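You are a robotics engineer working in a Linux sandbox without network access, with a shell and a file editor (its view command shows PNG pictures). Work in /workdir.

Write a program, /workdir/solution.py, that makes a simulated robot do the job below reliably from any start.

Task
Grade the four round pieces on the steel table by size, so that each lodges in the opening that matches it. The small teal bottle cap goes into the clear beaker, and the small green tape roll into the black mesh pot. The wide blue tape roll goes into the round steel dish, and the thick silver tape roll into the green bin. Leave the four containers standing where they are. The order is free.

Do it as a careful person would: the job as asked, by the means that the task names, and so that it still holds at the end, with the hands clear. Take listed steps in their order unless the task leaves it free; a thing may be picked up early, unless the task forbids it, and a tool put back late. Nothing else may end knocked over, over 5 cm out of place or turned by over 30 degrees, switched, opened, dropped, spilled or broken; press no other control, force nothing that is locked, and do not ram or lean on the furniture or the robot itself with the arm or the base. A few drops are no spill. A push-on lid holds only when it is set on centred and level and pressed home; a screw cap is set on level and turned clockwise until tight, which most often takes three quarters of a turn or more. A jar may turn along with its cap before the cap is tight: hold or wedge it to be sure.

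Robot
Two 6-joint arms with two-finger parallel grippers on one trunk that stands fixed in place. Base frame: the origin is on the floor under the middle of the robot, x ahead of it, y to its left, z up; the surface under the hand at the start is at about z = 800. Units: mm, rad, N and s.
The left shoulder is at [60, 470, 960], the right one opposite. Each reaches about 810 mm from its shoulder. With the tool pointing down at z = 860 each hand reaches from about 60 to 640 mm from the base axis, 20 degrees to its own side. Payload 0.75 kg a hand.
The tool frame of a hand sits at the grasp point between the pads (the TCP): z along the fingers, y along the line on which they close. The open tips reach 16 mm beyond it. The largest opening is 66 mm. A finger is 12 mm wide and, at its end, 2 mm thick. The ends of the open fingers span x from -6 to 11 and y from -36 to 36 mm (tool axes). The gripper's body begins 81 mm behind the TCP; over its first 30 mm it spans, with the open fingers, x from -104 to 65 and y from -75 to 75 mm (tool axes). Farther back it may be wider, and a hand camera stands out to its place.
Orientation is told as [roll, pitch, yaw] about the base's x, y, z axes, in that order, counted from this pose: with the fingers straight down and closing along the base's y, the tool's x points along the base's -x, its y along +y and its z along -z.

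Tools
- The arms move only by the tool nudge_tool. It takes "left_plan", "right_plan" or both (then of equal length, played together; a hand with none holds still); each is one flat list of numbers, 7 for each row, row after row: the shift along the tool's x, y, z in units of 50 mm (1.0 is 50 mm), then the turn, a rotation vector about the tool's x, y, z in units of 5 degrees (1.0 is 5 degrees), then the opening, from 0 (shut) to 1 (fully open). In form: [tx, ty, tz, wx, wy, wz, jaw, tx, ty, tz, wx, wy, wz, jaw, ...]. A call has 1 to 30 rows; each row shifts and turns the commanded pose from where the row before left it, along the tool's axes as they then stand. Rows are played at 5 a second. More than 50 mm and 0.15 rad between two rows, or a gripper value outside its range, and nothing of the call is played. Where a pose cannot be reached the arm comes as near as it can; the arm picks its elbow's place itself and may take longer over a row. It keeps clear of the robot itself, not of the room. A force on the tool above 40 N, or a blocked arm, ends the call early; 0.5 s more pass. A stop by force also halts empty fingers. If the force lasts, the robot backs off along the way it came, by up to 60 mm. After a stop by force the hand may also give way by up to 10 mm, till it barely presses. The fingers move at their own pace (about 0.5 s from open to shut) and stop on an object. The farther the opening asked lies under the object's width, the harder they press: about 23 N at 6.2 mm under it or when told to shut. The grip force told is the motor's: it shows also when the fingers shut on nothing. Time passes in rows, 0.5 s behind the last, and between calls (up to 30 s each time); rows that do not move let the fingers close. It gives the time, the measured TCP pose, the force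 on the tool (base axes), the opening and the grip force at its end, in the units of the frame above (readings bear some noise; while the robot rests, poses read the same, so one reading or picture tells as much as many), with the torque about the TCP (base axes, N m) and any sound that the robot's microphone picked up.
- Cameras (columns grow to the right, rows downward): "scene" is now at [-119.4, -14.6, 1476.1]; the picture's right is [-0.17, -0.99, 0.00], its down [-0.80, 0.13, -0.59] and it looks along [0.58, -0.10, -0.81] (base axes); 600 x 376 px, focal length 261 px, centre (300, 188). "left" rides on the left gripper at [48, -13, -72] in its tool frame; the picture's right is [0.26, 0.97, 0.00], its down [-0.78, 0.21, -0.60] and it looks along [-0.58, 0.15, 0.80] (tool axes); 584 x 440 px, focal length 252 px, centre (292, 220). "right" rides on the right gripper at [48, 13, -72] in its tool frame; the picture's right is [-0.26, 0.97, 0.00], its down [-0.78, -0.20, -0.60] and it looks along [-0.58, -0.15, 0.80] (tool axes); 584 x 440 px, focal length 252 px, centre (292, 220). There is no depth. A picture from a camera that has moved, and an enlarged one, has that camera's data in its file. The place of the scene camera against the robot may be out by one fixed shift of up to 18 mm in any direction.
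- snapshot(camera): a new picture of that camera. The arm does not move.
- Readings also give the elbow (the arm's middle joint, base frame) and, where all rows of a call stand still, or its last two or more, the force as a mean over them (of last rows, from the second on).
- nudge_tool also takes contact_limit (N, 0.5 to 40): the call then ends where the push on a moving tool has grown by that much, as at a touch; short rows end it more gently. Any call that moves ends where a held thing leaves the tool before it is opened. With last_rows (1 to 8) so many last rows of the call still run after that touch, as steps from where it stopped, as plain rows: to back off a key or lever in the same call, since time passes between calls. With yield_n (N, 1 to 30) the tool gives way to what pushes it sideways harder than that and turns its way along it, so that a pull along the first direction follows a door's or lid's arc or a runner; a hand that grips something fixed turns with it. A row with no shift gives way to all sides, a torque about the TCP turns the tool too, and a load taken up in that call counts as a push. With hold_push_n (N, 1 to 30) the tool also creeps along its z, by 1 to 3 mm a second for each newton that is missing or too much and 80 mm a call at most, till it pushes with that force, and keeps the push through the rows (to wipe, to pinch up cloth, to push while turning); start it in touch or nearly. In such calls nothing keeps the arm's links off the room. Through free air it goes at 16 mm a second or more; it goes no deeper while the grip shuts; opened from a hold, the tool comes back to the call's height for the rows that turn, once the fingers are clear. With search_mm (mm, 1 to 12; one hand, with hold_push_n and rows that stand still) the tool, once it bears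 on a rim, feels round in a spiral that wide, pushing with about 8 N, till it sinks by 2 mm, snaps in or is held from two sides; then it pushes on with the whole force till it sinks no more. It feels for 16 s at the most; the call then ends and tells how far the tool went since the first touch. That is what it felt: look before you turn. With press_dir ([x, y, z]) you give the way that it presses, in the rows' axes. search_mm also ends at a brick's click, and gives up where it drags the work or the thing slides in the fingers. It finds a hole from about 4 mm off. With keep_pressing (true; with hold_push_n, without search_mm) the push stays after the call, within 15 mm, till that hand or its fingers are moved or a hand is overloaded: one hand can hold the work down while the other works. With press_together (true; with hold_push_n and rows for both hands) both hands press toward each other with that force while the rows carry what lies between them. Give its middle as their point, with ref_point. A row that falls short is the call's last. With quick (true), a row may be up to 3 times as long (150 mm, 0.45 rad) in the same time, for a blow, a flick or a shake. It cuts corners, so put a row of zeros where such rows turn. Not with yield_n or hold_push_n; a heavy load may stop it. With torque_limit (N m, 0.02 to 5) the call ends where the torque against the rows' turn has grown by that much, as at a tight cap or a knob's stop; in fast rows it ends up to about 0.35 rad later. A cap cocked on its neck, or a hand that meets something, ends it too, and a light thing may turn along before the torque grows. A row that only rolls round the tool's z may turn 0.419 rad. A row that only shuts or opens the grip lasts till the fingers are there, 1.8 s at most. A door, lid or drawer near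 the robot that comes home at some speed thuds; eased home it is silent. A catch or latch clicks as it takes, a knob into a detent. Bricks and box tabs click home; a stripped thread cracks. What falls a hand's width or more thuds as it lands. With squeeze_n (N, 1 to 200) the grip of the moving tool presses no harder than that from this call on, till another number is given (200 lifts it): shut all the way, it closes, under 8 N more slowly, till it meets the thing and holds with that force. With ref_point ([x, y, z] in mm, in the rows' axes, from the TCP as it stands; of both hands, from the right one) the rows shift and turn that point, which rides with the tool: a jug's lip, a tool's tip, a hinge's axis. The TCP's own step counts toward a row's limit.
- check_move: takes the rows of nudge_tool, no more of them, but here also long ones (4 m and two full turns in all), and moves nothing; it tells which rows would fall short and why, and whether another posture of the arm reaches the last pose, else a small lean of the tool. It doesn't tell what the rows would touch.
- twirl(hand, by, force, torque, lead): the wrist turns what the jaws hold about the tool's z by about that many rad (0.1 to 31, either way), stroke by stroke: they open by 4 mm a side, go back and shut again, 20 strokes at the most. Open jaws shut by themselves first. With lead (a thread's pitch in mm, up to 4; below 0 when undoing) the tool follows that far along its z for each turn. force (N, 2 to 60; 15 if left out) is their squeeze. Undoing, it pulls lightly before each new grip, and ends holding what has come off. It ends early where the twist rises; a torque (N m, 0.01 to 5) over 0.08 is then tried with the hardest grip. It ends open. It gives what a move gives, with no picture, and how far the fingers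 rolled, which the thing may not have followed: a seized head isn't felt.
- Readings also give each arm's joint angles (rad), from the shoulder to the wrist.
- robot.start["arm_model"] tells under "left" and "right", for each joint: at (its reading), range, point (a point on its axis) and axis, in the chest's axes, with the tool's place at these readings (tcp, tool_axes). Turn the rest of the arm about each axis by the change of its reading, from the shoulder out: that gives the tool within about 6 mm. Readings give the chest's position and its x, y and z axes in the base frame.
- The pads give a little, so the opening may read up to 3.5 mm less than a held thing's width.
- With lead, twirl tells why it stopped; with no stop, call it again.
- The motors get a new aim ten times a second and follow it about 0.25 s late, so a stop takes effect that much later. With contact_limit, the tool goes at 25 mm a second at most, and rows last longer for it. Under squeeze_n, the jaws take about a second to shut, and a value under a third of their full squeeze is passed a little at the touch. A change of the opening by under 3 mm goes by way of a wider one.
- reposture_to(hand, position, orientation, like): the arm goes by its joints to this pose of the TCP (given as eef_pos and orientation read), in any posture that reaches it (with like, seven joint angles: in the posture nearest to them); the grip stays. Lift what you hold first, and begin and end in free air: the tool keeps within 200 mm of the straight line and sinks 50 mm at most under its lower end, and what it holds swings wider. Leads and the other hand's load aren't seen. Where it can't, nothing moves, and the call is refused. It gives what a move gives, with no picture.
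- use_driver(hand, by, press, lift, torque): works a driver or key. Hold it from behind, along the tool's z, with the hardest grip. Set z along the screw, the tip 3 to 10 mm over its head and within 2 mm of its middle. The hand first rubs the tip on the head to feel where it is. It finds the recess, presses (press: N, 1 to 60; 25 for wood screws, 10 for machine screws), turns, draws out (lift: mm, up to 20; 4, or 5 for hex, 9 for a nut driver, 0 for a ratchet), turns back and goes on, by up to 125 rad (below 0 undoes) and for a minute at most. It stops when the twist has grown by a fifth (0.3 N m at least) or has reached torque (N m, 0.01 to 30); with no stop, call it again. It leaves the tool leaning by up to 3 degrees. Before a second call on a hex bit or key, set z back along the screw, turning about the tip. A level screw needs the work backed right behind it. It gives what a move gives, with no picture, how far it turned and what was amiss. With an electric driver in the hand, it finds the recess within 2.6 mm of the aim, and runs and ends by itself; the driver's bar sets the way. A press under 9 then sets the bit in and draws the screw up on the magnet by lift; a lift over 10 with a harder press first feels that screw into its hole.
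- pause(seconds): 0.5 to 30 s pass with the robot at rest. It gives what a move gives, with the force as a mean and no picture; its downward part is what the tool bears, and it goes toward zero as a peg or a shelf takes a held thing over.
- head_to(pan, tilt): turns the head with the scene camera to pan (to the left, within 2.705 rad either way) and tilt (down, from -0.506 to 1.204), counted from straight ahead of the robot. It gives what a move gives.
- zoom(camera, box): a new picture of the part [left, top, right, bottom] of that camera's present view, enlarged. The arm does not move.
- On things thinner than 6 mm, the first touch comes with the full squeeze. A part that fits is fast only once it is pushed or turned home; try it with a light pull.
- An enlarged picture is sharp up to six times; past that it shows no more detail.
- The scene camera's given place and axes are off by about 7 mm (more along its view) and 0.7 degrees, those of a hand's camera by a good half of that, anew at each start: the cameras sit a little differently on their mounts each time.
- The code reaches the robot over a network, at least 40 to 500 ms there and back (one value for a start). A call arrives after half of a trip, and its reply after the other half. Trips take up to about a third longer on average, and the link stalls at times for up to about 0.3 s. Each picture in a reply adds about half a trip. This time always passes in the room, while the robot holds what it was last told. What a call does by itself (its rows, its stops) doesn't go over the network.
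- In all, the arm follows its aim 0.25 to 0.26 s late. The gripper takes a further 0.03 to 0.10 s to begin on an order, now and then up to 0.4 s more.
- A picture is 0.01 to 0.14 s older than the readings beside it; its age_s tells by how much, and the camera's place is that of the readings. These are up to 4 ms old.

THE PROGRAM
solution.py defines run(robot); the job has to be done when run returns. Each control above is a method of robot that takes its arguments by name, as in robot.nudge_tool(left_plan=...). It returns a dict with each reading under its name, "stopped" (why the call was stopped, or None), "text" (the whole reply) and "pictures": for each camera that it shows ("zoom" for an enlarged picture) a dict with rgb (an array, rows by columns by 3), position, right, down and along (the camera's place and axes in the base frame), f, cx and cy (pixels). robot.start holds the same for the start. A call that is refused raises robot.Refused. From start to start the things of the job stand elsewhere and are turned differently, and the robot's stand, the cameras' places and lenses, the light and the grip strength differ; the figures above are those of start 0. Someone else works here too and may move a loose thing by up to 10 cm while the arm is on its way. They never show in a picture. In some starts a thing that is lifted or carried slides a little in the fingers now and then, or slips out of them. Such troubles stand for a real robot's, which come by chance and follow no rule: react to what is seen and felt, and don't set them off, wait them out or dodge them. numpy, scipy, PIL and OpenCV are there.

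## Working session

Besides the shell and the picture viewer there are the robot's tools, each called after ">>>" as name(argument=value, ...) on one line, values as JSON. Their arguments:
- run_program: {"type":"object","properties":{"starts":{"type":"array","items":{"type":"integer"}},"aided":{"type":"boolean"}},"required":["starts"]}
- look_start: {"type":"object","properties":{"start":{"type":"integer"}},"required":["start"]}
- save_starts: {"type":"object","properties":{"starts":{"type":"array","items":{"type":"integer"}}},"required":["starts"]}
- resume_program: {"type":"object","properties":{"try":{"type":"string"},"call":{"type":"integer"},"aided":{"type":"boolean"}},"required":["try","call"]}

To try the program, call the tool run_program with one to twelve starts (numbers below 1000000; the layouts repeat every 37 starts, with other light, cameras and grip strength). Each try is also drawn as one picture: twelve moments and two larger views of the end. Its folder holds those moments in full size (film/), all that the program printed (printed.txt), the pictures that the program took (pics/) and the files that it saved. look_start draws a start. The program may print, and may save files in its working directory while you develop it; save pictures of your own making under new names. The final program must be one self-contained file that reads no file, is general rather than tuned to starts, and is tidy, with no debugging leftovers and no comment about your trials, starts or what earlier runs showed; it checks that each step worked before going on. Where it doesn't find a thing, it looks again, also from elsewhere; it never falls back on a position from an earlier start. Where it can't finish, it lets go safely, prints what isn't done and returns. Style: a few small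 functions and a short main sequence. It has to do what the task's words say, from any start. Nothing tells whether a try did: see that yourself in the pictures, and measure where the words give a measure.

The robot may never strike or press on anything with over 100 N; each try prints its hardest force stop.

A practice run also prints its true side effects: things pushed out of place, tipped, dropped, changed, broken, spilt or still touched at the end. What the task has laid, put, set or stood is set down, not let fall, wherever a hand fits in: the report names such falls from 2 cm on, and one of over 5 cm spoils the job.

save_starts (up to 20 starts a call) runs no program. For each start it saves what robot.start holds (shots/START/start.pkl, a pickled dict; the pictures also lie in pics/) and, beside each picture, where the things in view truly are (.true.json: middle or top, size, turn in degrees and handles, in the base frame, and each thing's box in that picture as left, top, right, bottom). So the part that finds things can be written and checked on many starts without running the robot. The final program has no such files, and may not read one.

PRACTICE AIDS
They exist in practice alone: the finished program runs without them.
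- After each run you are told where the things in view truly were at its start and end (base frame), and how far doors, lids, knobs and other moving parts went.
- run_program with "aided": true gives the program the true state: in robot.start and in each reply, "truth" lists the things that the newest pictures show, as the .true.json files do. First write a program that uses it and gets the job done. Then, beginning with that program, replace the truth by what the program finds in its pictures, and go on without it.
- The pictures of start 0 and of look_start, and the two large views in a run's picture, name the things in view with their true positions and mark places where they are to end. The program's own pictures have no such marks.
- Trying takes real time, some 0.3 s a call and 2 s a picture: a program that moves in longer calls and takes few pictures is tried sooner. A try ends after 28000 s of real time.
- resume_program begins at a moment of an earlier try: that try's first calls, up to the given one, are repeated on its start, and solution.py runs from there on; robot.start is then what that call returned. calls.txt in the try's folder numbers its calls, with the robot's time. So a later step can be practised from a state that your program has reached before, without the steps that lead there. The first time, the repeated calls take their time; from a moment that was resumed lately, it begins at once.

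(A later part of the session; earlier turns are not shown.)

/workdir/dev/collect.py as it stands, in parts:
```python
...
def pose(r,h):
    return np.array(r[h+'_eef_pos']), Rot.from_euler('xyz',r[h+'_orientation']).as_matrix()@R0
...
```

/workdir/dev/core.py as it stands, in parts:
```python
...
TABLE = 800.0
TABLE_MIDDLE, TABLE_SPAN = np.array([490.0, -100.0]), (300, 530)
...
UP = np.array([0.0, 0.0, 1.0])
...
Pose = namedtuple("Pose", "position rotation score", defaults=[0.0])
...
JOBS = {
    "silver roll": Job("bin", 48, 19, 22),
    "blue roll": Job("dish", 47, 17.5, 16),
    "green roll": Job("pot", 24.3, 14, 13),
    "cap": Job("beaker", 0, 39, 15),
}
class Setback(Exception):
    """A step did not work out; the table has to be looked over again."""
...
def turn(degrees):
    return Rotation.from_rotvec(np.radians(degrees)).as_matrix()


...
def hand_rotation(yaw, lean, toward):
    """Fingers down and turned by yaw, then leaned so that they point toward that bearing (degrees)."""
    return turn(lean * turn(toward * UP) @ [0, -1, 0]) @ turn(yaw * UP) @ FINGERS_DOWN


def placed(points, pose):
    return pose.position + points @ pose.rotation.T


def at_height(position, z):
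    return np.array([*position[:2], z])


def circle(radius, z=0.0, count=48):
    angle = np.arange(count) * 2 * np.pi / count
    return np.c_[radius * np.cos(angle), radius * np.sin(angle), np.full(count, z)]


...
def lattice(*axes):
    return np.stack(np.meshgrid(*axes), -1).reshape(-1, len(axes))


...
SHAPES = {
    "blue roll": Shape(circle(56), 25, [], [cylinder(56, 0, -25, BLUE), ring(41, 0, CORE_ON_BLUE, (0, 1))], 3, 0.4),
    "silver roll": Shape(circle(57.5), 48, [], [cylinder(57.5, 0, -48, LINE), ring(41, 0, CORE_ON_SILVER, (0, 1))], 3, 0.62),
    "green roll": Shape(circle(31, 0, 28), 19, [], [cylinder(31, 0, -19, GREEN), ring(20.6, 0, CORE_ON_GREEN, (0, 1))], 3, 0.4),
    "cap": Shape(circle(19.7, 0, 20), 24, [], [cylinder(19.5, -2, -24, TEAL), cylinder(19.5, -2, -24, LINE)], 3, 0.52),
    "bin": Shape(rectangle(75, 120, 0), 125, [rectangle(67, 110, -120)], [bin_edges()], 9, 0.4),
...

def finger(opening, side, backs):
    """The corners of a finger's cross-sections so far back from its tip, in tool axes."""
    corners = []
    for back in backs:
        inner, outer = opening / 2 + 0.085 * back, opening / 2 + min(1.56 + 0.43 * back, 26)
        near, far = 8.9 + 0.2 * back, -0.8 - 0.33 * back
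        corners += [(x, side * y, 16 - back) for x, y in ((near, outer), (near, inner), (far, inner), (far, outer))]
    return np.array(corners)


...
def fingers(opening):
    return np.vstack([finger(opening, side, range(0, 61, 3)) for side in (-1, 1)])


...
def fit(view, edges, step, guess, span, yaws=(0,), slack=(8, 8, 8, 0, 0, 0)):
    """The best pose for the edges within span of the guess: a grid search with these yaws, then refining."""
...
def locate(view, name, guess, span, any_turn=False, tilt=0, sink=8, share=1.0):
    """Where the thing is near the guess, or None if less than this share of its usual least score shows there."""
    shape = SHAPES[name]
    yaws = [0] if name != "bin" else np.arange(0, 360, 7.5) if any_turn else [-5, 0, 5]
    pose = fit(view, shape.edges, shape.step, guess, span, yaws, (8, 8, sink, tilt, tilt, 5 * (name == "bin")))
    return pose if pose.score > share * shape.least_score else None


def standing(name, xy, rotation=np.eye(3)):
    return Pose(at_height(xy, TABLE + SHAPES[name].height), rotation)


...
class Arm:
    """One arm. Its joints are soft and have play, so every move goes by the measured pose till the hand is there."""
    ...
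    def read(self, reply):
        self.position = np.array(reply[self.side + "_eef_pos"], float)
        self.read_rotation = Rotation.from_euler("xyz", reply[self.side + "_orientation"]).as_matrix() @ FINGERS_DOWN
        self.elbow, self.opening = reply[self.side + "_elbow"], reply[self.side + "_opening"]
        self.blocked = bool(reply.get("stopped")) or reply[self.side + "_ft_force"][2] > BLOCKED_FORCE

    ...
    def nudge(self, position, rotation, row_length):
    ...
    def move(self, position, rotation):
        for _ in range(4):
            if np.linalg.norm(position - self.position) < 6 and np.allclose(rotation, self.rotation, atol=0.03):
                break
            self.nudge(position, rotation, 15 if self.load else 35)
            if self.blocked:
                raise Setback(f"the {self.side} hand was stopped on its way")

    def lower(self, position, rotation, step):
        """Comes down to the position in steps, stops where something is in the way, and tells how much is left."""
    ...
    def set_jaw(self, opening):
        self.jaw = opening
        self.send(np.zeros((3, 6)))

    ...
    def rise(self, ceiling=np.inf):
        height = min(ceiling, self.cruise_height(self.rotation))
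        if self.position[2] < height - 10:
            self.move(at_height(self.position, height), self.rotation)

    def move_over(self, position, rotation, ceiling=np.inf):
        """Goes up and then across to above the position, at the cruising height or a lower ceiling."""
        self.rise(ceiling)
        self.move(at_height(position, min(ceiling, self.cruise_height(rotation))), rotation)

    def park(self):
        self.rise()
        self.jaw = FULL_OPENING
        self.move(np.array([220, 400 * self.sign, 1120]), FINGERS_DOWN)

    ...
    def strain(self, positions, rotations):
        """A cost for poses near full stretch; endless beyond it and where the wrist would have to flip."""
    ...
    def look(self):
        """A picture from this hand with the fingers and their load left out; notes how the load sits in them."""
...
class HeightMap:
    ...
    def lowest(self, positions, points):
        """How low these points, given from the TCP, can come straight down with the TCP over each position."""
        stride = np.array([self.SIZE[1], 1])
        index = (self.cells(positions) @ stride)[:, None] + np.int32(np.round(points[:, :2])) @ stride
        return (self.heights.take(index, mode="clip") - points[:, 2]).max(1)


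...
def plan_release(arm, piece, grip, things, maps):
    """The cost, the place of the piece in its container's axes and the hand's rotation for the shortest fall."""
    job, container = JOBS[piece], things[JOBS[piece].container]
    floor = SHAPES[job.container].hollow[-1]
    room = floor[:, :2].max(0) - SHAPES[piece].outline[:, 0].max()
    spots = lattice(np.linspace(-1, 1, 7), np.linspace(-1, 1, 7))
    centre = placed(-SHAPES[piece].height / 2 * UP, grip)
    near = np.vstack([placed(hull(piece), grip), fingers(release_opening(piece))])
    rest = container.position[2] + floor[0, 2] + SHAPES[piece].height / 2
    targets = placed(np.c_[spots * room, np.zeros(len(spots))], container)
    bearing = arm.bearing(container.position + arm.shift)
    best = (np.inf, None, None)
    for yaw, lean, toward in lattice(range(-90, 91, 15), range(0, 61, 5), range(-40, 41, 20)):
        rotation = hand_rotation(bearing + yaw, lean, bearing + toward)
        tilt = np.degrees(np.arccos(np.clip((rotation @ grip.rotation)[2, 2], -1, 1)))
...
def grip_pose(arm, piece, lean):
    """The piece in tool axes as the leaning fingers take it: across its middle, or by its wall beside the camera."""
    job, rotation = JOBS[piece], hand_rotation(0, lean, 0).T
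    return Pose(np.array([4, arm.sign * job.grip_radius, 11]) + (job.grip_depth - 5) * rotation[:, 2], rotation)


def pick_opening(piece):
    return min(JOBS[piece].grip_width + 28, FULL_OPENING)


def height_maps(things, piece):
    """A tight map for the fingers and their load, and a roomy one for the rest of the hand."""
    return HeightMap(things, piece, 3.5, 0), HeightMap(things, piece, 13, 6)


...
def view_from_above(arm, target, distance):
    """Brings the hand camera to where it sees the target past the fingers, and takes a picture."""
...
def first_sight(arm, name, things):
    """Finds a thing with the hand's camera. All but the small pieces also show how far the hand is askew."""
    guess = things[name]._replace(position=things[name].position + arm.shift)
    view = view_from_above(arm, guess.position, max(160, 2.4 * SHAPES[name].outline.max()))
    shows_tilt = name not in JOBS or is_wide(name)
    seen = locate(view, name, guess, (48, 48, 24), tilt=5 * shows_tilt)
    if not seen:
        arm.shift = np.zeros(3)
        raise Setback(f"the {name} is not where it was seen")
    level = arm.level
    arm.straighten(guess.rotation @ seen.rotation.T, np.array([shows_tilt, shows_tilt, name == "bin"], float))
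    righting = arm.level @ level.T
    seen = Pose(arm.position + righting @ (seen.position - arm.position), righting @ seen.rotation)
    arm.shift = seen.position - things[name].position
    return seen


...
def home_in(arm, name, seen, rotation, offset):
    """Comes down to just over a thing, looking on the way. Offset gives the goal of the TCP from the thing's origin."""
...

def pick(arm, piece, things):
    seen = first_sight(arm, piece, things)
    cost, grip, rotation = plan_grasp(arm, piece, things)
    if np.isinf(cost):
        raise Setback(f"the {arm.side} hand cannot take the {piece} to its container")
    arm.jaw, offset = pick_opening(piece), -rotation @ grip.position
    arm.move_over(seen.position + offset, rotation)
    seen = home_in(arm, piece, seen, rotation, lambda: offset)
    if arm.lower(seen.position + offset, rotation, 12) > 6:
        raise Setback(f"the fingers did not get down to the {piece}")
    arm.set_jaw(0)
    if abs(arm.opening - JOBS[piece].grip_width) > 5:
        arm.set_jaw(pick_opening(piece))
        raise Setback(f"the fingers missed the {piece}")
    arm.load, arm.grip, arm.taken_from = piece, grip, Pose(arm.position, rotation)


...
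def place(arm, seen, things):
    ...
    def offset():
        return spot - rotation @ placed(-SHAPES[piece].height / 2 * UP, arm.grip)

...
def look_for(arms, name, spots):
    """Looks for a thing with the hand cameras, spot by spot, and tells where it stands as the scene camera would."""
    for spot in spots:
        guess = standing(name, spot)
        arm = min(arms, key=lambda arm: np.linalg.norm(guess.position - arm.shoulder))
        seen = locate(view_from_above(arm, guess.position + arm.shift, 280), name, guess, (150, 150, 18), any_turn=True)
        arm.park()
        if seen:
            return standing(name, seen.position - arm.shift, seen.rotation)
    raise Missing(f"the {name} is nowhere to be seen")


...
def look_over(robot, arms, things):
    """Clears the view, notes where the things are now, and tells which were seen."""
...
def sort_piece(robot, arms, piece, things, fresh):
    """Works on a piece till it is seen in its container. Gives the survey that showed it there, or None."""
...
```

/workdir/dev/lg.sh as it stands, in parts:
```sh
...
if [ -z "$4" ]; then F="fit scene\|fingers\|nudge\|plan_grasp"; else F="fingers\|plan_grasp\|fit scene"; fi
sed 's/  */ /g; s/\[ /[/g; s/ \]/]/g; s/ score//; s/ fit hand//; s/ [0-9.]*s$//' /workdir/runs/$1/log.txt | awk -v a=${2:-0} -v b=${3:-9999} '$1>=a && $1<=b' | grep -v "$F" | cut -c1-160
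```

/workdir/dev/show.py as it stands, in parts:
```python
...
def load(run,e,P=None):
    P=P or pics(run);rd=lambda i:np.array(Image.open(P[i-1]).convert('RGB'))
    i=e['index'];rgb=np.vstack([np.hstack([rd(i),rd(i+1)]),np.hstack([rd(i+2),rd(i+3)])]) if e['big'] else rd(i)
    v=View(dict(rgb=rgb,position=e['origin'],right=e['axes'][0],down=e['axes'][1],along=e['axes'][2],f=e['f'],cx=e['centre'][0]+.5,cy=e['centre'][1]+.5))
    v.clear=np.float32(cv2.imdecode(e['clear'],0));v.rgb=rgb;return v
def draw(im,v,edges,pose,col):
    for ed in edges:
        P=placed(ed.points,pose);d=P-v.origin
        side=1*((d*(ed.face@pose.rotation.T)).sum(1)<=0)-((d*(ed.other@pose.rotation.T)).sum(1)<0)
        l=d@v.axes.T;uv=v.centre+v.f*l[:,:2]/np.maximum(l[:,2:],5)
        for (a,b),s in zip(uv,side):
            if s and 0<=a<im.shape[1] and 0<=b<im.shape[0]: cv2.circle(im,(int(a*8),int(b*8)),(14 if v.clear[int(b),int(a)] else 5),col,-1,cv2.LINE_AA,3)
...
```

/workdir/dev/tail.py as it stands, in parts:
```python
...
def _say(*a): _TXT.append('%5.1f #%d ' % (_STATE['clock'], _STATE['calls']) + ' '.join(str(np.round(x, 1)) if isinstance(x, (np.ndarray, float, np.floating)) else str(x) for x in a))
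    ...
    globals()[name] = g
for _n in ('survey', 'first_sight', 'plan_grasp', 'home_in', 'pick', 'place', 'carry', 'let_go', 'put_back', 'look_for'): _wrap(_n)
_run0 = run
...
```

```bash
cd /workdir/dev; python3 - <<'EOF'
s=open('core.py').read()
def rep(a,b):
    global s
    assert s.count(a)==1,a
    s=s.replace(a,b)
rep('''def standing(name''','''def locate_any_way_up(view, name, guess, span, **options):
    """Like locate, but a piece may also stand on its edge, as after a fall. That has to match clearly better."""
    shape, seen = SHAPES[name], locate(view, name, guess, span, **options)
    if name not in JOBS:
        return seen
    guess = Pose(guess.position + (shape.outline.max() - shape.height) * UP, turn([90, 0, 0]))
    on_edge = fit(view, shape.edges, 2 * shape.step, guess, (*span[:2], 0), range(0, 360, 15), (8, 8, 8, 8, 8, 0))
    return on_edge if on_edge.score - 0.12 > (seen.score if seen else shape.least_score) else seen


def standing(name''')
rep('''def finger(opening''','''def middle(name, pose):
    return placed(-SHAPES[name].height / 2 * UP, pose)


def is_on_edge(pose):
    return pose.rotation[2, 2] < 0.7


def finger(opening''')
rep("centre = placed(-SHAPES[piece].height / 2 * UP, grip)","centre = middle(piece, grip)")
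rep("return spot - rotation @ placed(-SHAPES[piece].height / 2 * UP, arm.grip)","return spot - rotation @ middle(piece, arm.grip)")
rep('''    seen = locate(view, name, guess, (48, 48, 24), tilt=5 * shows_tilt)
    if not seen:
        arm.shift = np.zeros(3)
        raise Setback(f"the {name} is not where it was seen")
''','''    seen = locate_any_way_up(view, name, guess, (48, 48, 24), tilt=5 * shows_tilt)
    if not seen:
        arm.shift = np.zeros(3)
        raise Setback(f"the {name} is not where it was seen")
    if is_on_edge(seen):
        return seen
''')
rep('''def pick(arm, piece, things):
    seen = first_sight(arm, piece, things)
    cost''','''def tip_over(arm, piece, seen, things):
    """Lays a piece that stands on its edge flat, by a push near its top toward the side with more room."""
    radius, half = SHAPES[piece].outline.max(), SHAPES[piece].height / 2
    centre, bearing = middle(piece, seen), arm.bearing(seen.position)
    hand, heights, options = np.vstack([fingers(0), arm.body]), height_maps(things, piece)[0], []
    for sense, lean in lattice([-1, 1], [0, 15, 30]):
        way, rotation = sense * at_height(seen.rotation[:, 2], 0), hand_rotation(bearing, lean, bearing)
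        stroke = centre + 0.6 * radius * UP - 16 * rotation[:, 2] + np.outer([-half - 32, half], way)
        landing = centre + (half + radius) * way - arm.shift
        crowding = heights.lowest(landing[None], circle(radius))[0] - TABLE
        overlap = (heights.lowest(stroke - arm.shift, hand @ rotation.T) - stroke[:, 2]).clip(0).max()
        cost = crowding + 20 * overlap + arm.strain(stroke, rotation).max() + 0.3 * lean
        options.append((cost + 0.1 * np.linalg.norm(landing[:2] - TABLE_MIDDLE), stroke, rotation))
    cost, (start, end), rotation = min(options, key=lambda option: option[0])
    if cost > 200:
        raise Setback(f"there is no room to lay the {piece} flat")
    arm.jaw = 0
    arm.move_over(start, rotation)
    arm.lower(start, rotation, 24)
    arm.nudge(end, rotation, 6)


def pick(arm, piece, seen, things):
    cost''')
rep('''    pick(arm, piece, things)
    place(arm, container, things)
''','''    seen = first_sight(arm, piece, things)
    if is_on_edge(seen):
        tip_over(arm, piece, seen, things)
    else:
        pick(arm, piece, seen, things)
        place(arm, container, things)
''')
rep('''        seen = locate(view_from_above(arm, guess.position + arm.shift, 280), name, guess, (150, 150, 18), any_turn=True)
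        arm.park()
        if seen:
            return standing(name, seen.position - arm.shift, seen.rotation)
''','''        view = view_from_above(arm, guess.position + arm.shift, 280)
        seen = locate_any_way_up(view, name, guess._replace(position=guess.position + arm.shift), (150, 150, 18), any_turn=True)
        arm.park()
        if seen:
            return standing(name, middle(name, seen) - arm.shift, seen.rotation if name == "bin" else np.eye(3))
''')
open('core.py','w').write(s)
t=open('tail.py').read()
t=t.replace("'carry', 'let_go'","'tip_over', 'carry', 'let_go'")
open('tail.py','w').write(t)
EOF
cat > edge_setup.py <<'EOF'


# ---- dev: stand a piece on its edge first, then run the program on that state
_run1 = _run0
def _run0(robot):
    global Arm
    arms = [Arm(robot, side) for side in ("left", "right")]
    robot.head_to(pan=-0.15, tilt=0.85)
    things = {}; look_over(robot, arms, things)
    piece = ['blue roll', 'green roll', 'silver roll', 'cap'][int(abs(robot.start['right_eef_pos'][0]) * 10) % 4]
    print('setup', piece)
    arm = min(arms, key=lambda arm: np.linalg.norm(arm.shoulder - things[piece].position))
    seen = first_sight(arm, piece, things); b = arm.bearing(seen.position)
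    grip, rotation = grip_pose(arm, piece, 40), hand_rotation(b, 40, b)
    offset = -rotation @ grip.position; arm.jaw = pick_opening(piece)
    arm.move_over(seen.position + offset, rotation)
    seen = home_in(arm, piece, seen, rotation, lambda: offset)
    arm.lower(seen.position + offset, rotation, 12); arm.set_jaw(0); arm.load, arm.grip = piece, grip
    arm.rise(arm.position[2] + 90); arm.look()
    r2 = hand_rotation(b, -50, b); c = at_height(seen.position, seen.position[2] - SHAPES[piece].height + SHAPES[piece].outline.max())
    p = c - r2 @ middle(piece, arm.grip)
    arm.move(p + 40 * UP, r2); arm.lower(p - 2 * UP, r2, 10); arm.load = None; arm.set_jaw(min(66, JOBS[piece].grip_width + 12))
    arm.nudge(arm.position - 45 * r2[:, 2], r2, 6); arm.park()
    _say('SETUP DONE')
    things, fresh = {}, None
    sort_piece(robot, arms, piece, things, fresh)
EOF
cat core.py tail.py edge_setup.py > ../solution.py; python3 - <<'EOF'
import pickle
for s in range(20):
    st=pickle.load(open(f'/workdir/shots/{s}/start.pkl','rb'))
    print(s,['blue roll', 'green roll', 'silver roll', 'cap'][int(abs(st['right_eef_pos'][0]) * 10) % 4],end='; ')
EOF
```

```text
0 blue roll; 1 blue roll; 2 green roll; 3 cap; 4 blue roll; 5 cap; 6 green roll; 7 green roll; 8 silver roll; 9 green roll; 10 cap; 11 cap; 12 cap; 13 silver roll; 14 cap; 15 green roll; 16 blue roll; 17 blue roll; 18 green roll; 19 green roll; 
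```

>>> run_program(starts=[0,4,2,7,8,13,3,11], aided=true)

```text
start 0: the program ran to its end; ended at 135 s after 82 calls; force stops 0; side effects: none; picture: runs/013_start0/film.png
truly, at the start (base frame, mm): lid middle [400.0, -81.0, 812.0], turned -90.0 degrees; lab beaker middle [506.0, -71.0, 847.0], turned 103.0 degrees; insulating tape middle [406.0, -177.0, 809.0], turned 130.0 degrees; pen pot middle [606.0, -190.0, 849.0], turned 35.0 degrees; masking tape middle [395.0, 94.0, 812.0], turned 61.0 degrees; steel parts dish middle [593.0, 181.0, 821.0], turned 38.0 degrees; duct tape middle [416.0, -307.0, 824.0], turned 14.0 degrees; green parts bin middle [655.0, -456.0, 862.0], turned -27.0 degrees
truly, at the end (base frame, mm): lid middle [400.0, -81.0, 812.0], turned -90.0 degrees; lab beaker middle [506.0, -71.0, 847.0], turned 103.0 degrees; insulating tape middle [406.0, -177.0, 809.0], turned 130.0 degrees; pen pot middle [606.0, -190.0, 849.0], turned 35.0 degrees; masking tape middle [594.0, 182.0, 826.0], turned 66.0 degrees; steel parts dish middle [593.0, 181.0, 821.0], turned 38.0 degrees; duct tape middle [416.0, -307.0, 824.0], turned 14.0 degrees; green parts bin middle [655.0, -456.0, 862.0], turned -27.0 degrees
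setup blue roll
clock 132 real 242 calls 82

start 4: the program ran to its end; ended at 191 s after 132 calls; force stops 0; side effects: none; picture: runs/013_start4/film.png
truly, at the start (base frame, mm): lid middle [300.0, 22.0, 812.0], turned -90.0 degrees; lab beaker middle [419.0, 77.0, 847.0], turned -4.0 degrees; insulating tape middle [319.0, -75.0, 809.0], turned -133.0 degrees; pen pot middle [510.0, -62.0, 849.0], turned 93.0 degrees; masking tape middle [326.0, 309.0, 812.0], turned -71.0 degrees; steel parts dish middle [562.0, 115.0, 821.0], turned -13.0 degrees; duct tape middle [285.0, -336.0, 824.0], turned 70.0 degrees; green parts bin middle [531.0, -388.0, 862.0], turned 76.0 degrees
truly, at the end (base frame, mm): lid middle [300.0, 22.0, 812.0], turned -90.0 degrees; lab beaker middle [419.0, 77.0, 847.0], turned -4.0 degrees; insulating tape middle [319.0, -75.0, 809.0], turned -133.0 degrees; pen pot middle [510.0, -62.0, 849.0], turned 93.0 degrees; masking tape middle [562.0, 120.0, 826.0], turned 159.0 degrees; steel parts dish middle [562.0, 115.0, 821.0], turned -13.0 degrees; duct tape middle [285.0, -336.0, 824.0], turned 70.0 degrees; green parts bin middle [531.0, -388.0, 862.0], turned 76.0 degrees
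setup blue roll
clock 191 real 350 calls 132

start 2: the program ran to its end; ended at 41 s after 27 calls; force stops 0; side effects: tape red is still touched; pens is still touched; picture: runs/013_start2/film.png
truly, at the start (base frame, mm): lid middle [350.0, 39.0, 812.0], turned -90.0 degrees; lab beaker middle [562.0, 58.0, 847.0], turned 171.0 degrees; insulating tape middle [381.0, -165.0, 809.0], turned -63.0 degrees; pen pot middle [514.0, -60.0, 849.0], turned -64.0 degrees; masking tape middle [336.0, 280.0, 812.0], turned 129.0 degrees; steel parts dish middle [542.0, 250.0, 821.0], turned -60.0 degrees; duct tape middle [354.0, -299.0, 824.0], turned -85.0 degrees; green parts bin middle [611.0, -336.0, 862.0], turned -177.0 degrees
truly, at the end (base frame, mm): lid middle [350.0, 39.0, 812.0], turned -90.0 degrees; lab beaker middle [562.0, 58.0, 847.0], turned 171.0 degrees; insulating tape middle [374.0, -166.0, 892.0], turned -51.0 degrees; pen pot middle [520.0, -54.0, 849.0], turned -64.0 degrees; masking tape middle [336.0, 280.0, 812.0], turned 129.0 degrees; steel parts dish middle [542.0, 250.0, 821.0], turned -60.0 degrees; duct tape middle [354.0, -299.0, 824.0], turned -85.0 degrees; green parts bin middle [611.0, -336.0, 862.0], turned -177.0 degrees
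setup green roll
Traceback (most recent call last):
  File "solution.py", line 930, in run
    try: _run0(_Proxy(robot))
         ~~~~~^^^^^^^^^^^^^^^
  File "solution.py", line 957, in _run0
    arm.move(p + 40 * UP, r2); arm.lower(p - 2 * UP, r2, 10); arm.load = None; arm.set_jaw(min(66, JOBS[piece].grip_width + 12))
    ~~~~~~~~^^^^^^^^^^^^^^^^^
  File "solution.py", line 461, in move
    raise Setback(f"the {self.side} hand was stopped on its way")
<run_path>.Setback: the right hand was stopped on its way

clock 41 real 79 calls 27

start 7: the program ran to its end; ended at 155 s after 86 calls; force stops 0; side effects: tape red on the floor; picture: runs/013_start7/film.png
truly, at the start (base frame, mm): lid middle [350.0, 22.0, 812.0], turned -90.0 degrees; lab beaker middle [460.0, 78.0, 847.0], turned 82.0 degrees; insulating tape middle [319.0, -95.0, 809.0], turned 68.0 degrees; pen pot middle [552.0, -65.0, 849.0], turned 174.0 degrees; masking tape middle [389.0, 241.0, 812.0], turned -161.0 degrees; steel parts dish middle [633.0, 187.0, 821.0], turned 84.0 degrees; duct tape middle [330.0, -386.0, 824.0], turned -103.0 degrees; green parts bin middle [629.0, -350.0, 862.0], turned 63.0 degrees
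truly, at the end (base frame, mm): lid middle [350.0, 22.0, 812.0], turned -90.0 degrees; lab beaker middle [460.0, 78.0, 847.0], turned 82.0 degrees; pen pot middle [552.0, -65.0, 849.0], turned 174.0 degrees; masking tape middle [389.0, 241.0, 812.0], turned -161.0 degrees; steel parts dish middle [633.0, 187.0, 821.0], turned 84.0 degrees; duct tape middle [330.0, -386.0, 824.0], turned -103.0 degrees; green parts bin middle [629.0, -350.0, 862.0], turned 63.0 degrees
setup green roll
Giving up: the green roll is nowhere to be seen.
Not done: the green roll is not in the pot.
clock 155 real 263 calls 86

start 8: the program ran to its end; ended at 214 s after 137 calls; force stops 0; side effects: none; picture: runs/013_start8/film.png
truly, at the start (base frame, mm): lid middle [350.0, 30.0, 812.0], turned -90.0 degrees; lab beaker middle [467.0, 51.0, 847.0], turned -93.0 degrees; insulating tape middle [345.0, -131.0, 809.0], turned -145.0 degrees; pen pot middle [544.0, -57.0, 849.0], turned 102.0 degrees; masking tape middle [326.0, 196.0, 812.0], turned -137.0 degrees; steel parts dish middle [620.0, 176.0, 821.0], turned 73.0 degrees; duct tape middle [329.0, -248.0, 824.0], turned -1.0 degrees; green parts bin middle [509.0, -405.0, 862.0], turned -179.0 degrees
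truly, at the end (base frame, mm): lid middle [350.0, 30.0, 812.0], turned -90.0 degrees; lab beaker middle [467.0, 51.0, 847.0], turned -93.0 degrees; insulating tape middle [417.0, -171.0, 809.0], turned -140.0 degrees; pen pot middle [544.0, -57.0, 849.0], turned 102.0 degrees; masking tape middle [326.0, 196.0, 812.0], turned -137.0 degrees; steel parts dish middle [620.0, 176.0, 821.0], turned 73.0 degrees; duct tape middle [329.0, -229.0, 858.0], turned -55.0 degrees; green parts bin middle [509.0, -405.0, 862.0], turned -179.0 degrees
setup silver roll
Setback: the silver roll is not where it was seen.
Setback: the silver roll is not where it was seen.
Setback: the silver roll is not where it was seen.
Setback: the silver roll is not where it was seen.
Setback: the silver roll is not where it was seen.
Not done: the silver roll is not in the bin.
clock 214 real 392 calls 137

start 13: the program ran to its end; ended at 40 s after 30 calls; force stops 0; side effects: none; picture: runs/013_start13/film.png
truly, at the start (base frame, mm): lid middle [300.0, 3.0, 812.0], turned -90.0 degrees; lab beaker middle [521.0, -44.0, 847.0], turned 6.0 degrees; insulating tape middle [246.0, -108.0, 809.0], turned 83.0 degrees; pen pot middle [392.0, -91.0, 849.0], turned -170.0 degrees; masking tape middle [308.0, 188.0, 812.0], turned -102.0 degrees; steel parts dish middle [603.0, 155.0, 821.0], turned 43.0 degrees; duct tape middle [299.0, -365.0, 824.0], turned -82.0 degrees; green parts bin middle [529.0, -338.0, 862.0], turned -34.0 degrees
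truly, at the end (base frame, mm): lid middle [300.0, 3.0, 812.0], turned -90.0 degrees; lab beaker middle [521.0, -44.0, 847.0], turned 6.0 degrees; insulating tape middle [246.0, -108.0, 809.0], turned 83.0 degrees; pen pot middle [392.0, -91.0, 849.0], turned -170.0 degrees; masking tape middle [308.0, 188.0, 812.0], turned -102.0 degrees; steel parts dish middle [603.0, 155.0, 821.0], turned 43.0 degrees; duct tape middle [292.0, -367.0, 824.0], turned -92.0 degrees; green parts bin middle [529.0, -338.0, 862.0], turned -34.0 degrees
setup silver roll
 487, in rise
    self.move(at_height(self.position, height), self.rotation)
    ~~~~~~~~~^^^^^^^^^^^^^^^^^^^^^^^^^^^^^^^^^^^^^^^^^^^^^^^^^
  File "solution.py", line 459, in move
    self.nudge(position, rotation, 15 if self.load else 35)
    ~~~~~~~~~~^^^^^^^^^^^^^^^^^^^^^^^^^^^^^^^^^^^^^^^^^^^^^
  File "solution.py", line 452, in nudge
    self.send([self.take_up(wrist_way), *rows])
    ~~~~~~~~~^^^^^^^^^^^^^^^^^^^^^^^^^^^^^^^^^^
  File "solution.py", line 426, in send
    raise Setback(f"the {lost} slipped out of the fingers")
<run_path>.Setback: the silver roll slipped out of the fingers

clock 40 real 75 calls 30

start 3: the program ran to its end; ended at 119 s after 85 calls; force stops 0; side effects: none; picture: runs/013_start3/film.png
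truly, at the start (base frame, mm): lid middle [350.0, -71.0, 812.0], turned -90.0 degrees; lab beaker middle [456.0, -78.0, 847.0], turned 141.0 degrees; insulating tape middle [370.0, -212.0, 809.0], turned 137.0 degrees; pen pot middle [540.0, -195.0, 849.0], turned 1.0 degrees; masking tape middle [348.0, 115.0, 812.0], turned 63.0 degrees; steel parts dish middle [566.0, 177.0, 821.0], turned -18.0 degrees; duct tape middle [336.0, -518.0, 824.0], turned 1.0 degrees; green parts bin middle [571.0, -346.0, 862.0], turned -102.0 degrees
truly, at the end (base frame, mm): lab beaker middle [454.0, -76.0, 847.0], turned 142.0 degrees; insulating tape middle [370.0, -212.0, 809.0], turned 137.0 degrees; pen pot middle [540.0, -195.0, 849.0], turned 1.0 degrees; masking tape middle [348.0, 115.0, 812.0], turned 63.0 degrees; steel parts dish middle [566.0, 177.0, 821.0], turned -18.0 degrees; duct tape middle [336.0, -518.0, 824.0], turned 1.0 degrees; green parts bin middle [571.0, -346.0, 862.0], turned -102.0 degrees
setup cap
clock 118 real 228 calls 85

start 11: the program ran to its end; ended at 54 s after 41 calls; force stops 1, the hardest at 40 N; side effects: none; picture: runs/013_start11/film.png
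truly, at the start (base frame, mm): lid middle [315.0, 70.0, 812.0], turned -90.0 degrees; lab beaker middle [430.0, 149.0, 847.0], turned -104.0 degrees; insulating tape middle [391.0, -17.0, 809.0], turned -99.0 degrees; pen pot middle [522.0, -30.0, 849.0], turned -5.0 degrees; masking tape middle [311.0, 265.0, 812.0], turned -91.0 degrees; steel parts dish middle [582.0, 235.0, 821.0], turned -102.0 degrees; duct tape middle [315.0, -268.0, 824.0], turned 178.0 degrees; green parts bin middle [524.0, -340.0, 862.0], turned 134.0 degrees
truly, at the end (base frame, mm): lid middle [341.0, 26.0, 812.0], turned 150.0 degrees; lab beaker middle [430.0, 149.0, 847.0], turned -104.0 degrees; insulating tape middle [391.0, -17.0, 809.0], turned -99.0 degrees; pen pot middle [522.0, -30.0, 849.0], turned -5.0 degrees; masking tape middle [311.0, 265.0, 812.0], turned -91.0 degrees; steel parts dish middle [582.0, 235.0, 821.0], turned -102.0 degrees; duct tape middle [315.0, -268.0, 824.0], turned 178.0 degrees; green parts bin middle [524.0, -340.0, 862.0], turned 134.0 degrees
setup cap
e "solution.py", line 930, in run
    try: _run0(_Proxy(robot))
         ~~~~~^^^^^^^^^^^^^^^
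  File "solution.py", line 958, in _run0
    arm.nudge(arm.position - 45 * r2[:, 2], r2, 6); arm.park()
                                                    ~~~~~~~~^^
  File "solution.py", line 497, in park
    self.move(np.array([220, 400 * self.sign, 1120]), FINGERS_DOWN)
    ~~~~~~~~~^^^^^^^^^^^^^^^^^^^^^^^^^^^^^^^^^^^^^^^^^^^^^^^^^^^^^^
  File "solution.py", line 461, in move
    raise Setback(f"the {self.side} hand was stopped on its way")
<run_path>.Setback: the left hand was stopped on its way

clock 54 real 97 calls 41
```

```bash
cd /workdir; for s in 0 4 3 8; do echo == $s; sed -n '/SETUP DONE/,$p' runs/013_start$s/log.txt | sed 's/  */ /g; s/\[ /[/g; s/ \]/]/g; s/ score//; s/ [0-9.]*s$//' | grep -v "nudge\|fingers\|plan\|shift\|first_sight" | grep "roll\|cap\|tip\|SETB" | grep -v "scene.*green\|home" | head -11 | cut -c1-140; done; tail -22 runs/013_start11/log.txt | grep nudge | sed 's/  */ /g' | cut -c1-250; grep nudge runs/013_start11/log.txt | tail -4 | sed 's/  */ /g' | cut -c1-250
```

```text
== 0
 70.7 #45 fit scene pic9 blue roll 0.73 [362. 144.4 820.6] moved vs true [-1. -16.6 -4.4]
 70.7 #45 fit scene pic9 silver roll 0.89 [416.9 -323.3 845.8] moved vs true [0.9 -16.3 -2.2]
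 70.7 #45 fit scene pic9 cap 0.89 [400.3 -97.4 820.5] moved vs true [0.3 -16.4 -3.5]
 84.9 #49 fit hand pic14 blue roll 0.74 [359.2 165.9 826.7] moved [-2.4 -0.4 -0.3] vs true [-3.8 4.9 1.7]
 84.9 #49 fit hand pic14 blue roll 0.27 [356.8 158. 852.6] moved [-4.8 -8.3 -5.4] vs true [-6.2 -3. 27.6]
 84.9 #49 pick blue roll
 93.6 #54 fit hand pic15 blue roll 0.69 [362.9 172. 825.3] moved [2.7 6.6 -1.4] vs true [-0.1 11. 0.3]
 95.8 #56 fit hand pic16 blue roll 0.68 [363.8 172.2 825.2] moved [0.9 0.2 -0.1] vs true [0.8 11.2 0.2]
111.6 #64 fit hand pic17 blue roll 0.60 [590.2 187.4 896.9] moved [-1.6 0.3 1.5] vs true [0.2 6.4 -0.1]
115.0 #67 fit hand pic18 blue roll 0.61 [592.6 188.5 878.1] moved [-0.1 -0.1 -0.3] vs true [-0.4 6.5 1.1]
132.3 #82 fit scene pic23 blue roll 0.58 [602.2 167.6 826.1] moved vs true [8.2 -14.4 -12.9]
== 4
 54.4 #42 fit scene pic10 blue roll 0.28 [299.1 -342.4 826.9] moved vs true [-26.9 -646.4 -106.1]
 54.4 #42 fit scene pic10 silver roll 0.87 [291.5 -335. 840.6] moved vs true [6.5 1. -7.4]
 54.4 #42 fit scene pic10 cap 0.89 [302.8 23.2 823.6] moved vs true [2.8 1.2 -0.4]
 54.4 #42 look_for blue roll
 63.5 #45 fit hand pic14 blue roll 0.06 [561. 115.4 825.3] moved [-0.5 -3.1 0.7] vs true [235. -188.6 -107.7]
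 63.5 #45 fit hand pic14 blue roll 0.17 [681.5 180. 856.7] moved [119.9 61.4 1.2] vs true [355.5 -124. -76.3]
 71.3 #50 fit hand pic15 blue roll 0.23 [283.2 -334.5 827.5] moved [-76.8 115.5 2.5] vs true [-42.8 -638.5 -105.5]
 71.3 #50 fit hand pic15 blue roll 0.41 [353.8 -610.9 862.9] moved [-6.2 -160.9 6.9] vs true [27.8 -914.9 -70.1]
 78.1 #54 fit hand pic16 blue roll 0.17 [712.7 -604.8 845.] moved [132.7 -154.8 20.] vs true [386.7 -908.8 -88.]
 78.1 #54 fit hand pic16 blue roll 0.24 [713.2 -575.6 855.3] moved [133.2 -125.6 -0.7] vs true [387.2 -879.6 -77.7]
 85.3 #58 fit hand pic17 blue roll 0.16 [289. -347.4 841.7] moved [-71. -147.4 16.7] vs true [-37. -651.4 -91.3]
== 3
 60.4 #45 fit scene pic9 blue roll 0.69 [371.5 104.2 830.9] moved vs true [23.5 -10.8 5.9]
 60.4 #45 fit scene pic9 silver roll 0.81 [355. -530.2 858.9] moved vs true [19. -12.2 10.9]
 60.4 #45 fit scene pic9 cap 0.93 [422.5 -29.4 815.6] moved vs true [36.5 -11.4 -8.4]
 73.8 #50 fit hand pic14 cap 0.81 [387.9 -10.6 812.6] moved [2.1 1.2 -8.2] vs true [1.9 7.4 -11.4]
 73.8 #50 fit hand pic14 cap 0.65 [379. -17. 805.1] moved [-6.8 -5.2 -11.4] vs true [-7. 1. -18.9]
 73.8 #50 pick cap
 84.6 #57 fit hand pic15 cap 0.63 [385.5 -12.3 821.] moved [-2.4 -1.7 8.4] vs true [-0.5 5.7 -3.]
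 86.2 #59 fit hand pic16 cap 0.69 [384.7 -12.7 821.9] moved [-0.7 -0.4 0.9] vs true [-1.3 5.3 -2.1]
 99.2 #68 fit hand pic17 cap 0.82 [458.9 -70. 945.4] moved [0.7 -2. 0.9] vs true [-1.1 3. -0.6]
102.1 #71 fit hand pic18 cap 0.83 [454.7 -69.3 932.1] moved [0.2 -0. 0.3] vs true [-1.3 2.7 0.1]
106.8 #75 fit hand pic19 cap 0.83 [455.2 -68.7 901.7] moved [0.1 0.1 0.2] vs true [-0.8 2.3 0.7]
== 8
 62.7 #47 fit scene pic11 blue roll 0.72 [307.2 193. 821.3] moved vs true [-18.8 -3. -3.7]
 62.7 #47 fit scene pic11 silver roll 0.30 [559.9 161.3 847.8] moved vs true [230.9 390.3 -91.2]
 62.7 #47 fit scene pic11 cap 0.92 [330.2 27.6 820.4] moved vs true [-19.8 -2.4 -3.6]
 62.7 #47 look_for silver roll
 70.7 #49 fit hand pic15 silver roll 0.17 [491. -380.3 861.5] moved [-17.2 27.3 14.1] vs true [162. -151.3 -77.5]
 70.7 #49 fit hand pic15 silver roll 0.83 [385.5 -358.1 858.6] moved [-122.6 49.5 1.6] vs true [56.5 -129.1 -80.4]
 80.1 #54 fit hand pic17 silver roll 0.09 [420.2 -373.4 861.7] moved [17.2 -17.8 18.7] vs true [91.2 -144.4 -77.3]
 80.1 #54 fit hand pic17 silver roll 0.37 [453.4 -372.6 841.5] moved [50.4 -17. -11.] vs true [124.4 -143.6 -97.5]
 83.0 #59 fit scene pic18 blue roll 0.72 [307.1 192.9 821.4] moved vs true [-18.9 -3.1 -3.6]
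 83.0 #59 fit scene pic18 silver roll 0.29 [559.3 161.4 847.9] moved vs true [230.3 390.4 -91.1]
 83.0 #59 fit scene pic18 cap 0.92 [330.3 27.6 820.4] moved vs true [-19.7 -2.4 -3.6]
 46.7 #34 nudge l 4 [319.3 69.1 866.8] [ 0.3 37.1 -57.6] F [-18.3 28.3 -0.2] open 38.4 grip 24.3 
 48.9 #35 nudge l 3 [319.2 69.3 867.3] [ 0.3 37.1 -57.6] F [-8.8 15. -1.2] open 51.5 grip 0.1 
 49.9 #36 nudge l 9 [319.2 69.2 867.2] [ 0.3 37.1 -57.6] F [-8.3 12.8 -0.9] open 51.5 grip 0.0 
 50.8 #37 nudge l 5 [319. 69.7 879.1] [ 0.3 36.2 -57.5] F [ 16. -25.9 -4. ] open 51.5 grip 0.0 
 51.8 #38 nudge l 4 [317.9 70.8 877.3] [ 0.2 36.6 -57.6] F [ 10.7 -16.3 0.2] open 51.5 grip 0.0 
 52.8 #39 nudge l 4 [317. 72.2 876.5] [ 0.2 37.1 -57.6] F [ 16.2 -25.4 -1.2] open 51.5 grip 0.0 
 53.8 #40 nudge l 4 [315. 75.6 883.8] [ 0.2 37.6 -57.6] F [ 22.2 -32.5 -1.4] open 51.5 grip 0.0 
 54.4 #41 nudge l 13 [314.9 75.6 884. ] [ 0.2 37.6 -57.6] F [-12. 19. -2.8] open 51.5 grip 0.1 stopped in row 1 (left hand): the force on the tool passed its limit at 40 N (the readings are from after the stop); the commanded pose is now the measured
 arm.nudge(arm.position - 45 * r2[:, 2], r2, 6); arm.park()
 52.8 #39 nudge l 4 [317. 72.2 876.5] [ 0.2 37.1 -57.6] F [ 16.2 -25.4 -1.2] open 51.5 grip 0.0 
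 53.8 #40 nudge l 4 [315. 75.6 883.8] [ 0.2 37.6 -57.6] F [ 22.2 -32.5 -1.4] open 51.5 grip 0.0 
 54.4 #41 nudge l 13 [314.9 75.6 884. ] [ 0.2 37.6 -57.6] F [-12. 19. -2.8] open 51.5 grip 0.1 stopped in row 1 (left hand): the force on the tool passed its limit at 40 N (the readings are from after the stop); the commanded pose is now the measured
 arm.nudge(arm.position - 45 * r2[:, 2], r2, 6); arm.park()
```

```bash
cd /workdir; sed -n '/SETUP DONE/,$p' runs/013_start8/log.txt | sed 's/  */ /g; s/\[ /[/g; s/ \]/]/g; s/ score//; s/ [0-9.]*s$//; s/moved \[[^]]*\]//' | grep "silver roll 0" | tail -n +6 | cut -c1-120 | head -16; python3 - <<'EOF'
import pickle
L=pickle.load(open('/workdir/runs/013_start8/log.pkl','rb'));last=None
for e in L:
    t=[(t['centre'],t['yaw']) for t in e['truth'] if t['name']=='duct tape']
    if t and t!=last: print(round(e['clock']),t,end='; ');last=t
EOF
echo; sed -n '/tip_over/,$p' runs/013_start4/log.txt | sed 's/  */ /g; s/\[ /[/g; s/ \]/]/g; s/ score//; s/ [0-9.]*s$//' | head -14 | cut -c1-140
```

```text
 83.0 #59 fit scene pic18 silver roll 0.29 [559.3 161.4 847.9] moved vs true [230.3 390.4 -91.1]
 91.1 #61 fit hand pic22 silver roll 0.16 [485.1 -336.6 848.1]  vs true [156.1 -107.6 -90.9]
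 91.1 #61 fit hand pic22 silver roll 0.94 [426.4 -413.3 851.9]  vs true [97.4 -184.3 -87.1]
 99.8 #66 fit hand pic24 silver roll 0.13 [460.2 -393.5 842.8]  vs true [131.2 -164.5 -96.2]
 99.8 #66 fit hand pic24 silver roll 0.45 [458.7 -391.1 849.6]  vs true [129.7 -162.1 -89.4]
102.9 #71 fit scene pic25 silver roll 0.30 [558.3 160.7 849.] moved vs true [229.3 389.7 -90.]
111.0 #73 fit hand pic29 silver roll 0.14 [480. -371.9 846.7]  vs true [151. -142.9 -92.3]
111.0 #73 fit hand pic29 silver roll 0.49 [470.9 -384.8 858.]  vs true [141.9 -155.8 -81.]
117.5 #77 fit hand pic30 silver roll 0.16 [451.8 -381.7 858.]  vs true [122.8 -152.7 -81.]
117.5 #77 fit hand pic30 silver roll 0.55 [456.9 -341.4 855.2]  vs true [127.9 -112.4 -83.8]
122.4 #80 fit hand pic31 silver roll 0.20 [436.7 -389.9 856.5]  vs true [107.7 -160.9 -82.5]
122.4 #80 fit hand pic31 silver roll 0.47 [436.5 -384. 853.9]  vs true [107.5 -155. -85.1]
130.2 #85 fit hand pic32 silver roll 0.18 [677.8 -322.4 869.4]  vs true [348.8 -93.4 -69.6]
130.2 #85 fit hand pic32 silver roll 0.47 [618.2 -327.7 854.9]  vs true [289.2 -98.7 -84.1]
138.7 #90 fit hand pic33 silver roll 0.14 [432.8 -156.3 844.8]  vs true [103.8 72.7 -94.2]
138.7 #90 fit hand pic33 silver roll 0.92 [221.2 -184.3 855.2]  vs true [-107.8 44.7 -83.8]
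7 [([329.0, -248.0, 824.0], -1.0)]; 40 [([325.0, -244.0, 910.0], -7.0)]; 63 [([329.0, -229.0, 858.0], -55.0)]; 
126.9 #80 tip_over blue roll
128.7 #81 nudge l 3 [289.5 330.1 984.2] [1.5 -0.9 -32.] F [9.7 -4.2 -0.6] open 0.0 grip 24.6 
130.1 #82 nudge l 4 [286.3 331.8 957.5] [1.6 0.8 -31.9] F [0.5 -1. 5.7] open 0.0 grip 24.8 
131.5 #83 nudge l 4 [289. 329.4 933.] [1.4 -0.1 -31.5] F [1.3 0.2 6.6] open 0.0 grip 24.2 
132.9 #84 nudge l 4 [288.7 329.9 909.4] [1.5 -0.4 -31.6] F [0.7 -0.5 6.4] open 0.0 grip 24.4 
133.9 #85 nudge l 2 [288.4 329.2 901.9] [1.2 -0.4 -31.7] F [1.2 -0.3 6.4] open 0.0 grip 24.4 
136.7 #86 nudge l 11 [339.4 296.8 902.8] [1.4 -0.7 -31.7] F [-9.3 7. -0.9] open 0.0 grip 24.1 
138.1 #87 nudge l 4 [340. 296.4 984.1] [1.4 -0.8 -31.8] F [-0.1 -1.4 -6.4] open 0.0 grip 24.5 
140.1 #88 nudge l 7 [214.7 399. 1117.8] [1.2 -0.6 -0.3] F [1.2 -1.2 -6.5] open 65.7 grip 0.2 
140.1 #88 survey
140.1 #92 fit scene pic24 blue roll 0.73 [387.6 268.6 823.9] moved vs true [3.6 0.6 -1.1]
140.1 #92 fit scene pic24 silver roll 0.87 [291.4 -334.9 840.8] moved vs true [6.4 1.1 -7.2]
140.1 #92 fit scene pic24 green roll 0.64 [324. -73.3 814.8] moved vs true [5. 1.7 -4.2]
140.1 #92 fit scene pic24 cap 0.89 [303. 23.3 823.3] moved vs true [3. 1.3 -0.7]
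```

```bash
cd /workdir/dev; python3 - <<'EOF'
import pickle
from show import *
from PIL import Image
run='/workdir/runs/013_start8';L=pickle.load(open(run+'/log.pkl','rb'));ims=[]
for i in (15,22,33,17):
    e=[e for e in L if e['index']==i and e['name']=='silver roll'][-1]
    v=load(run,e);im=v.rgb.copy();draw(im,v,SHAPES['silver roll'].edges,Pose(*e['result']),(255,0,0));ims.append(im[:360])
Image.fromarray(np.vstack([np.hstack(ims[:2]),np.hstack(ims[2:])])).save('/tmp/a.png')
EOF
```

```text
(no output)
```

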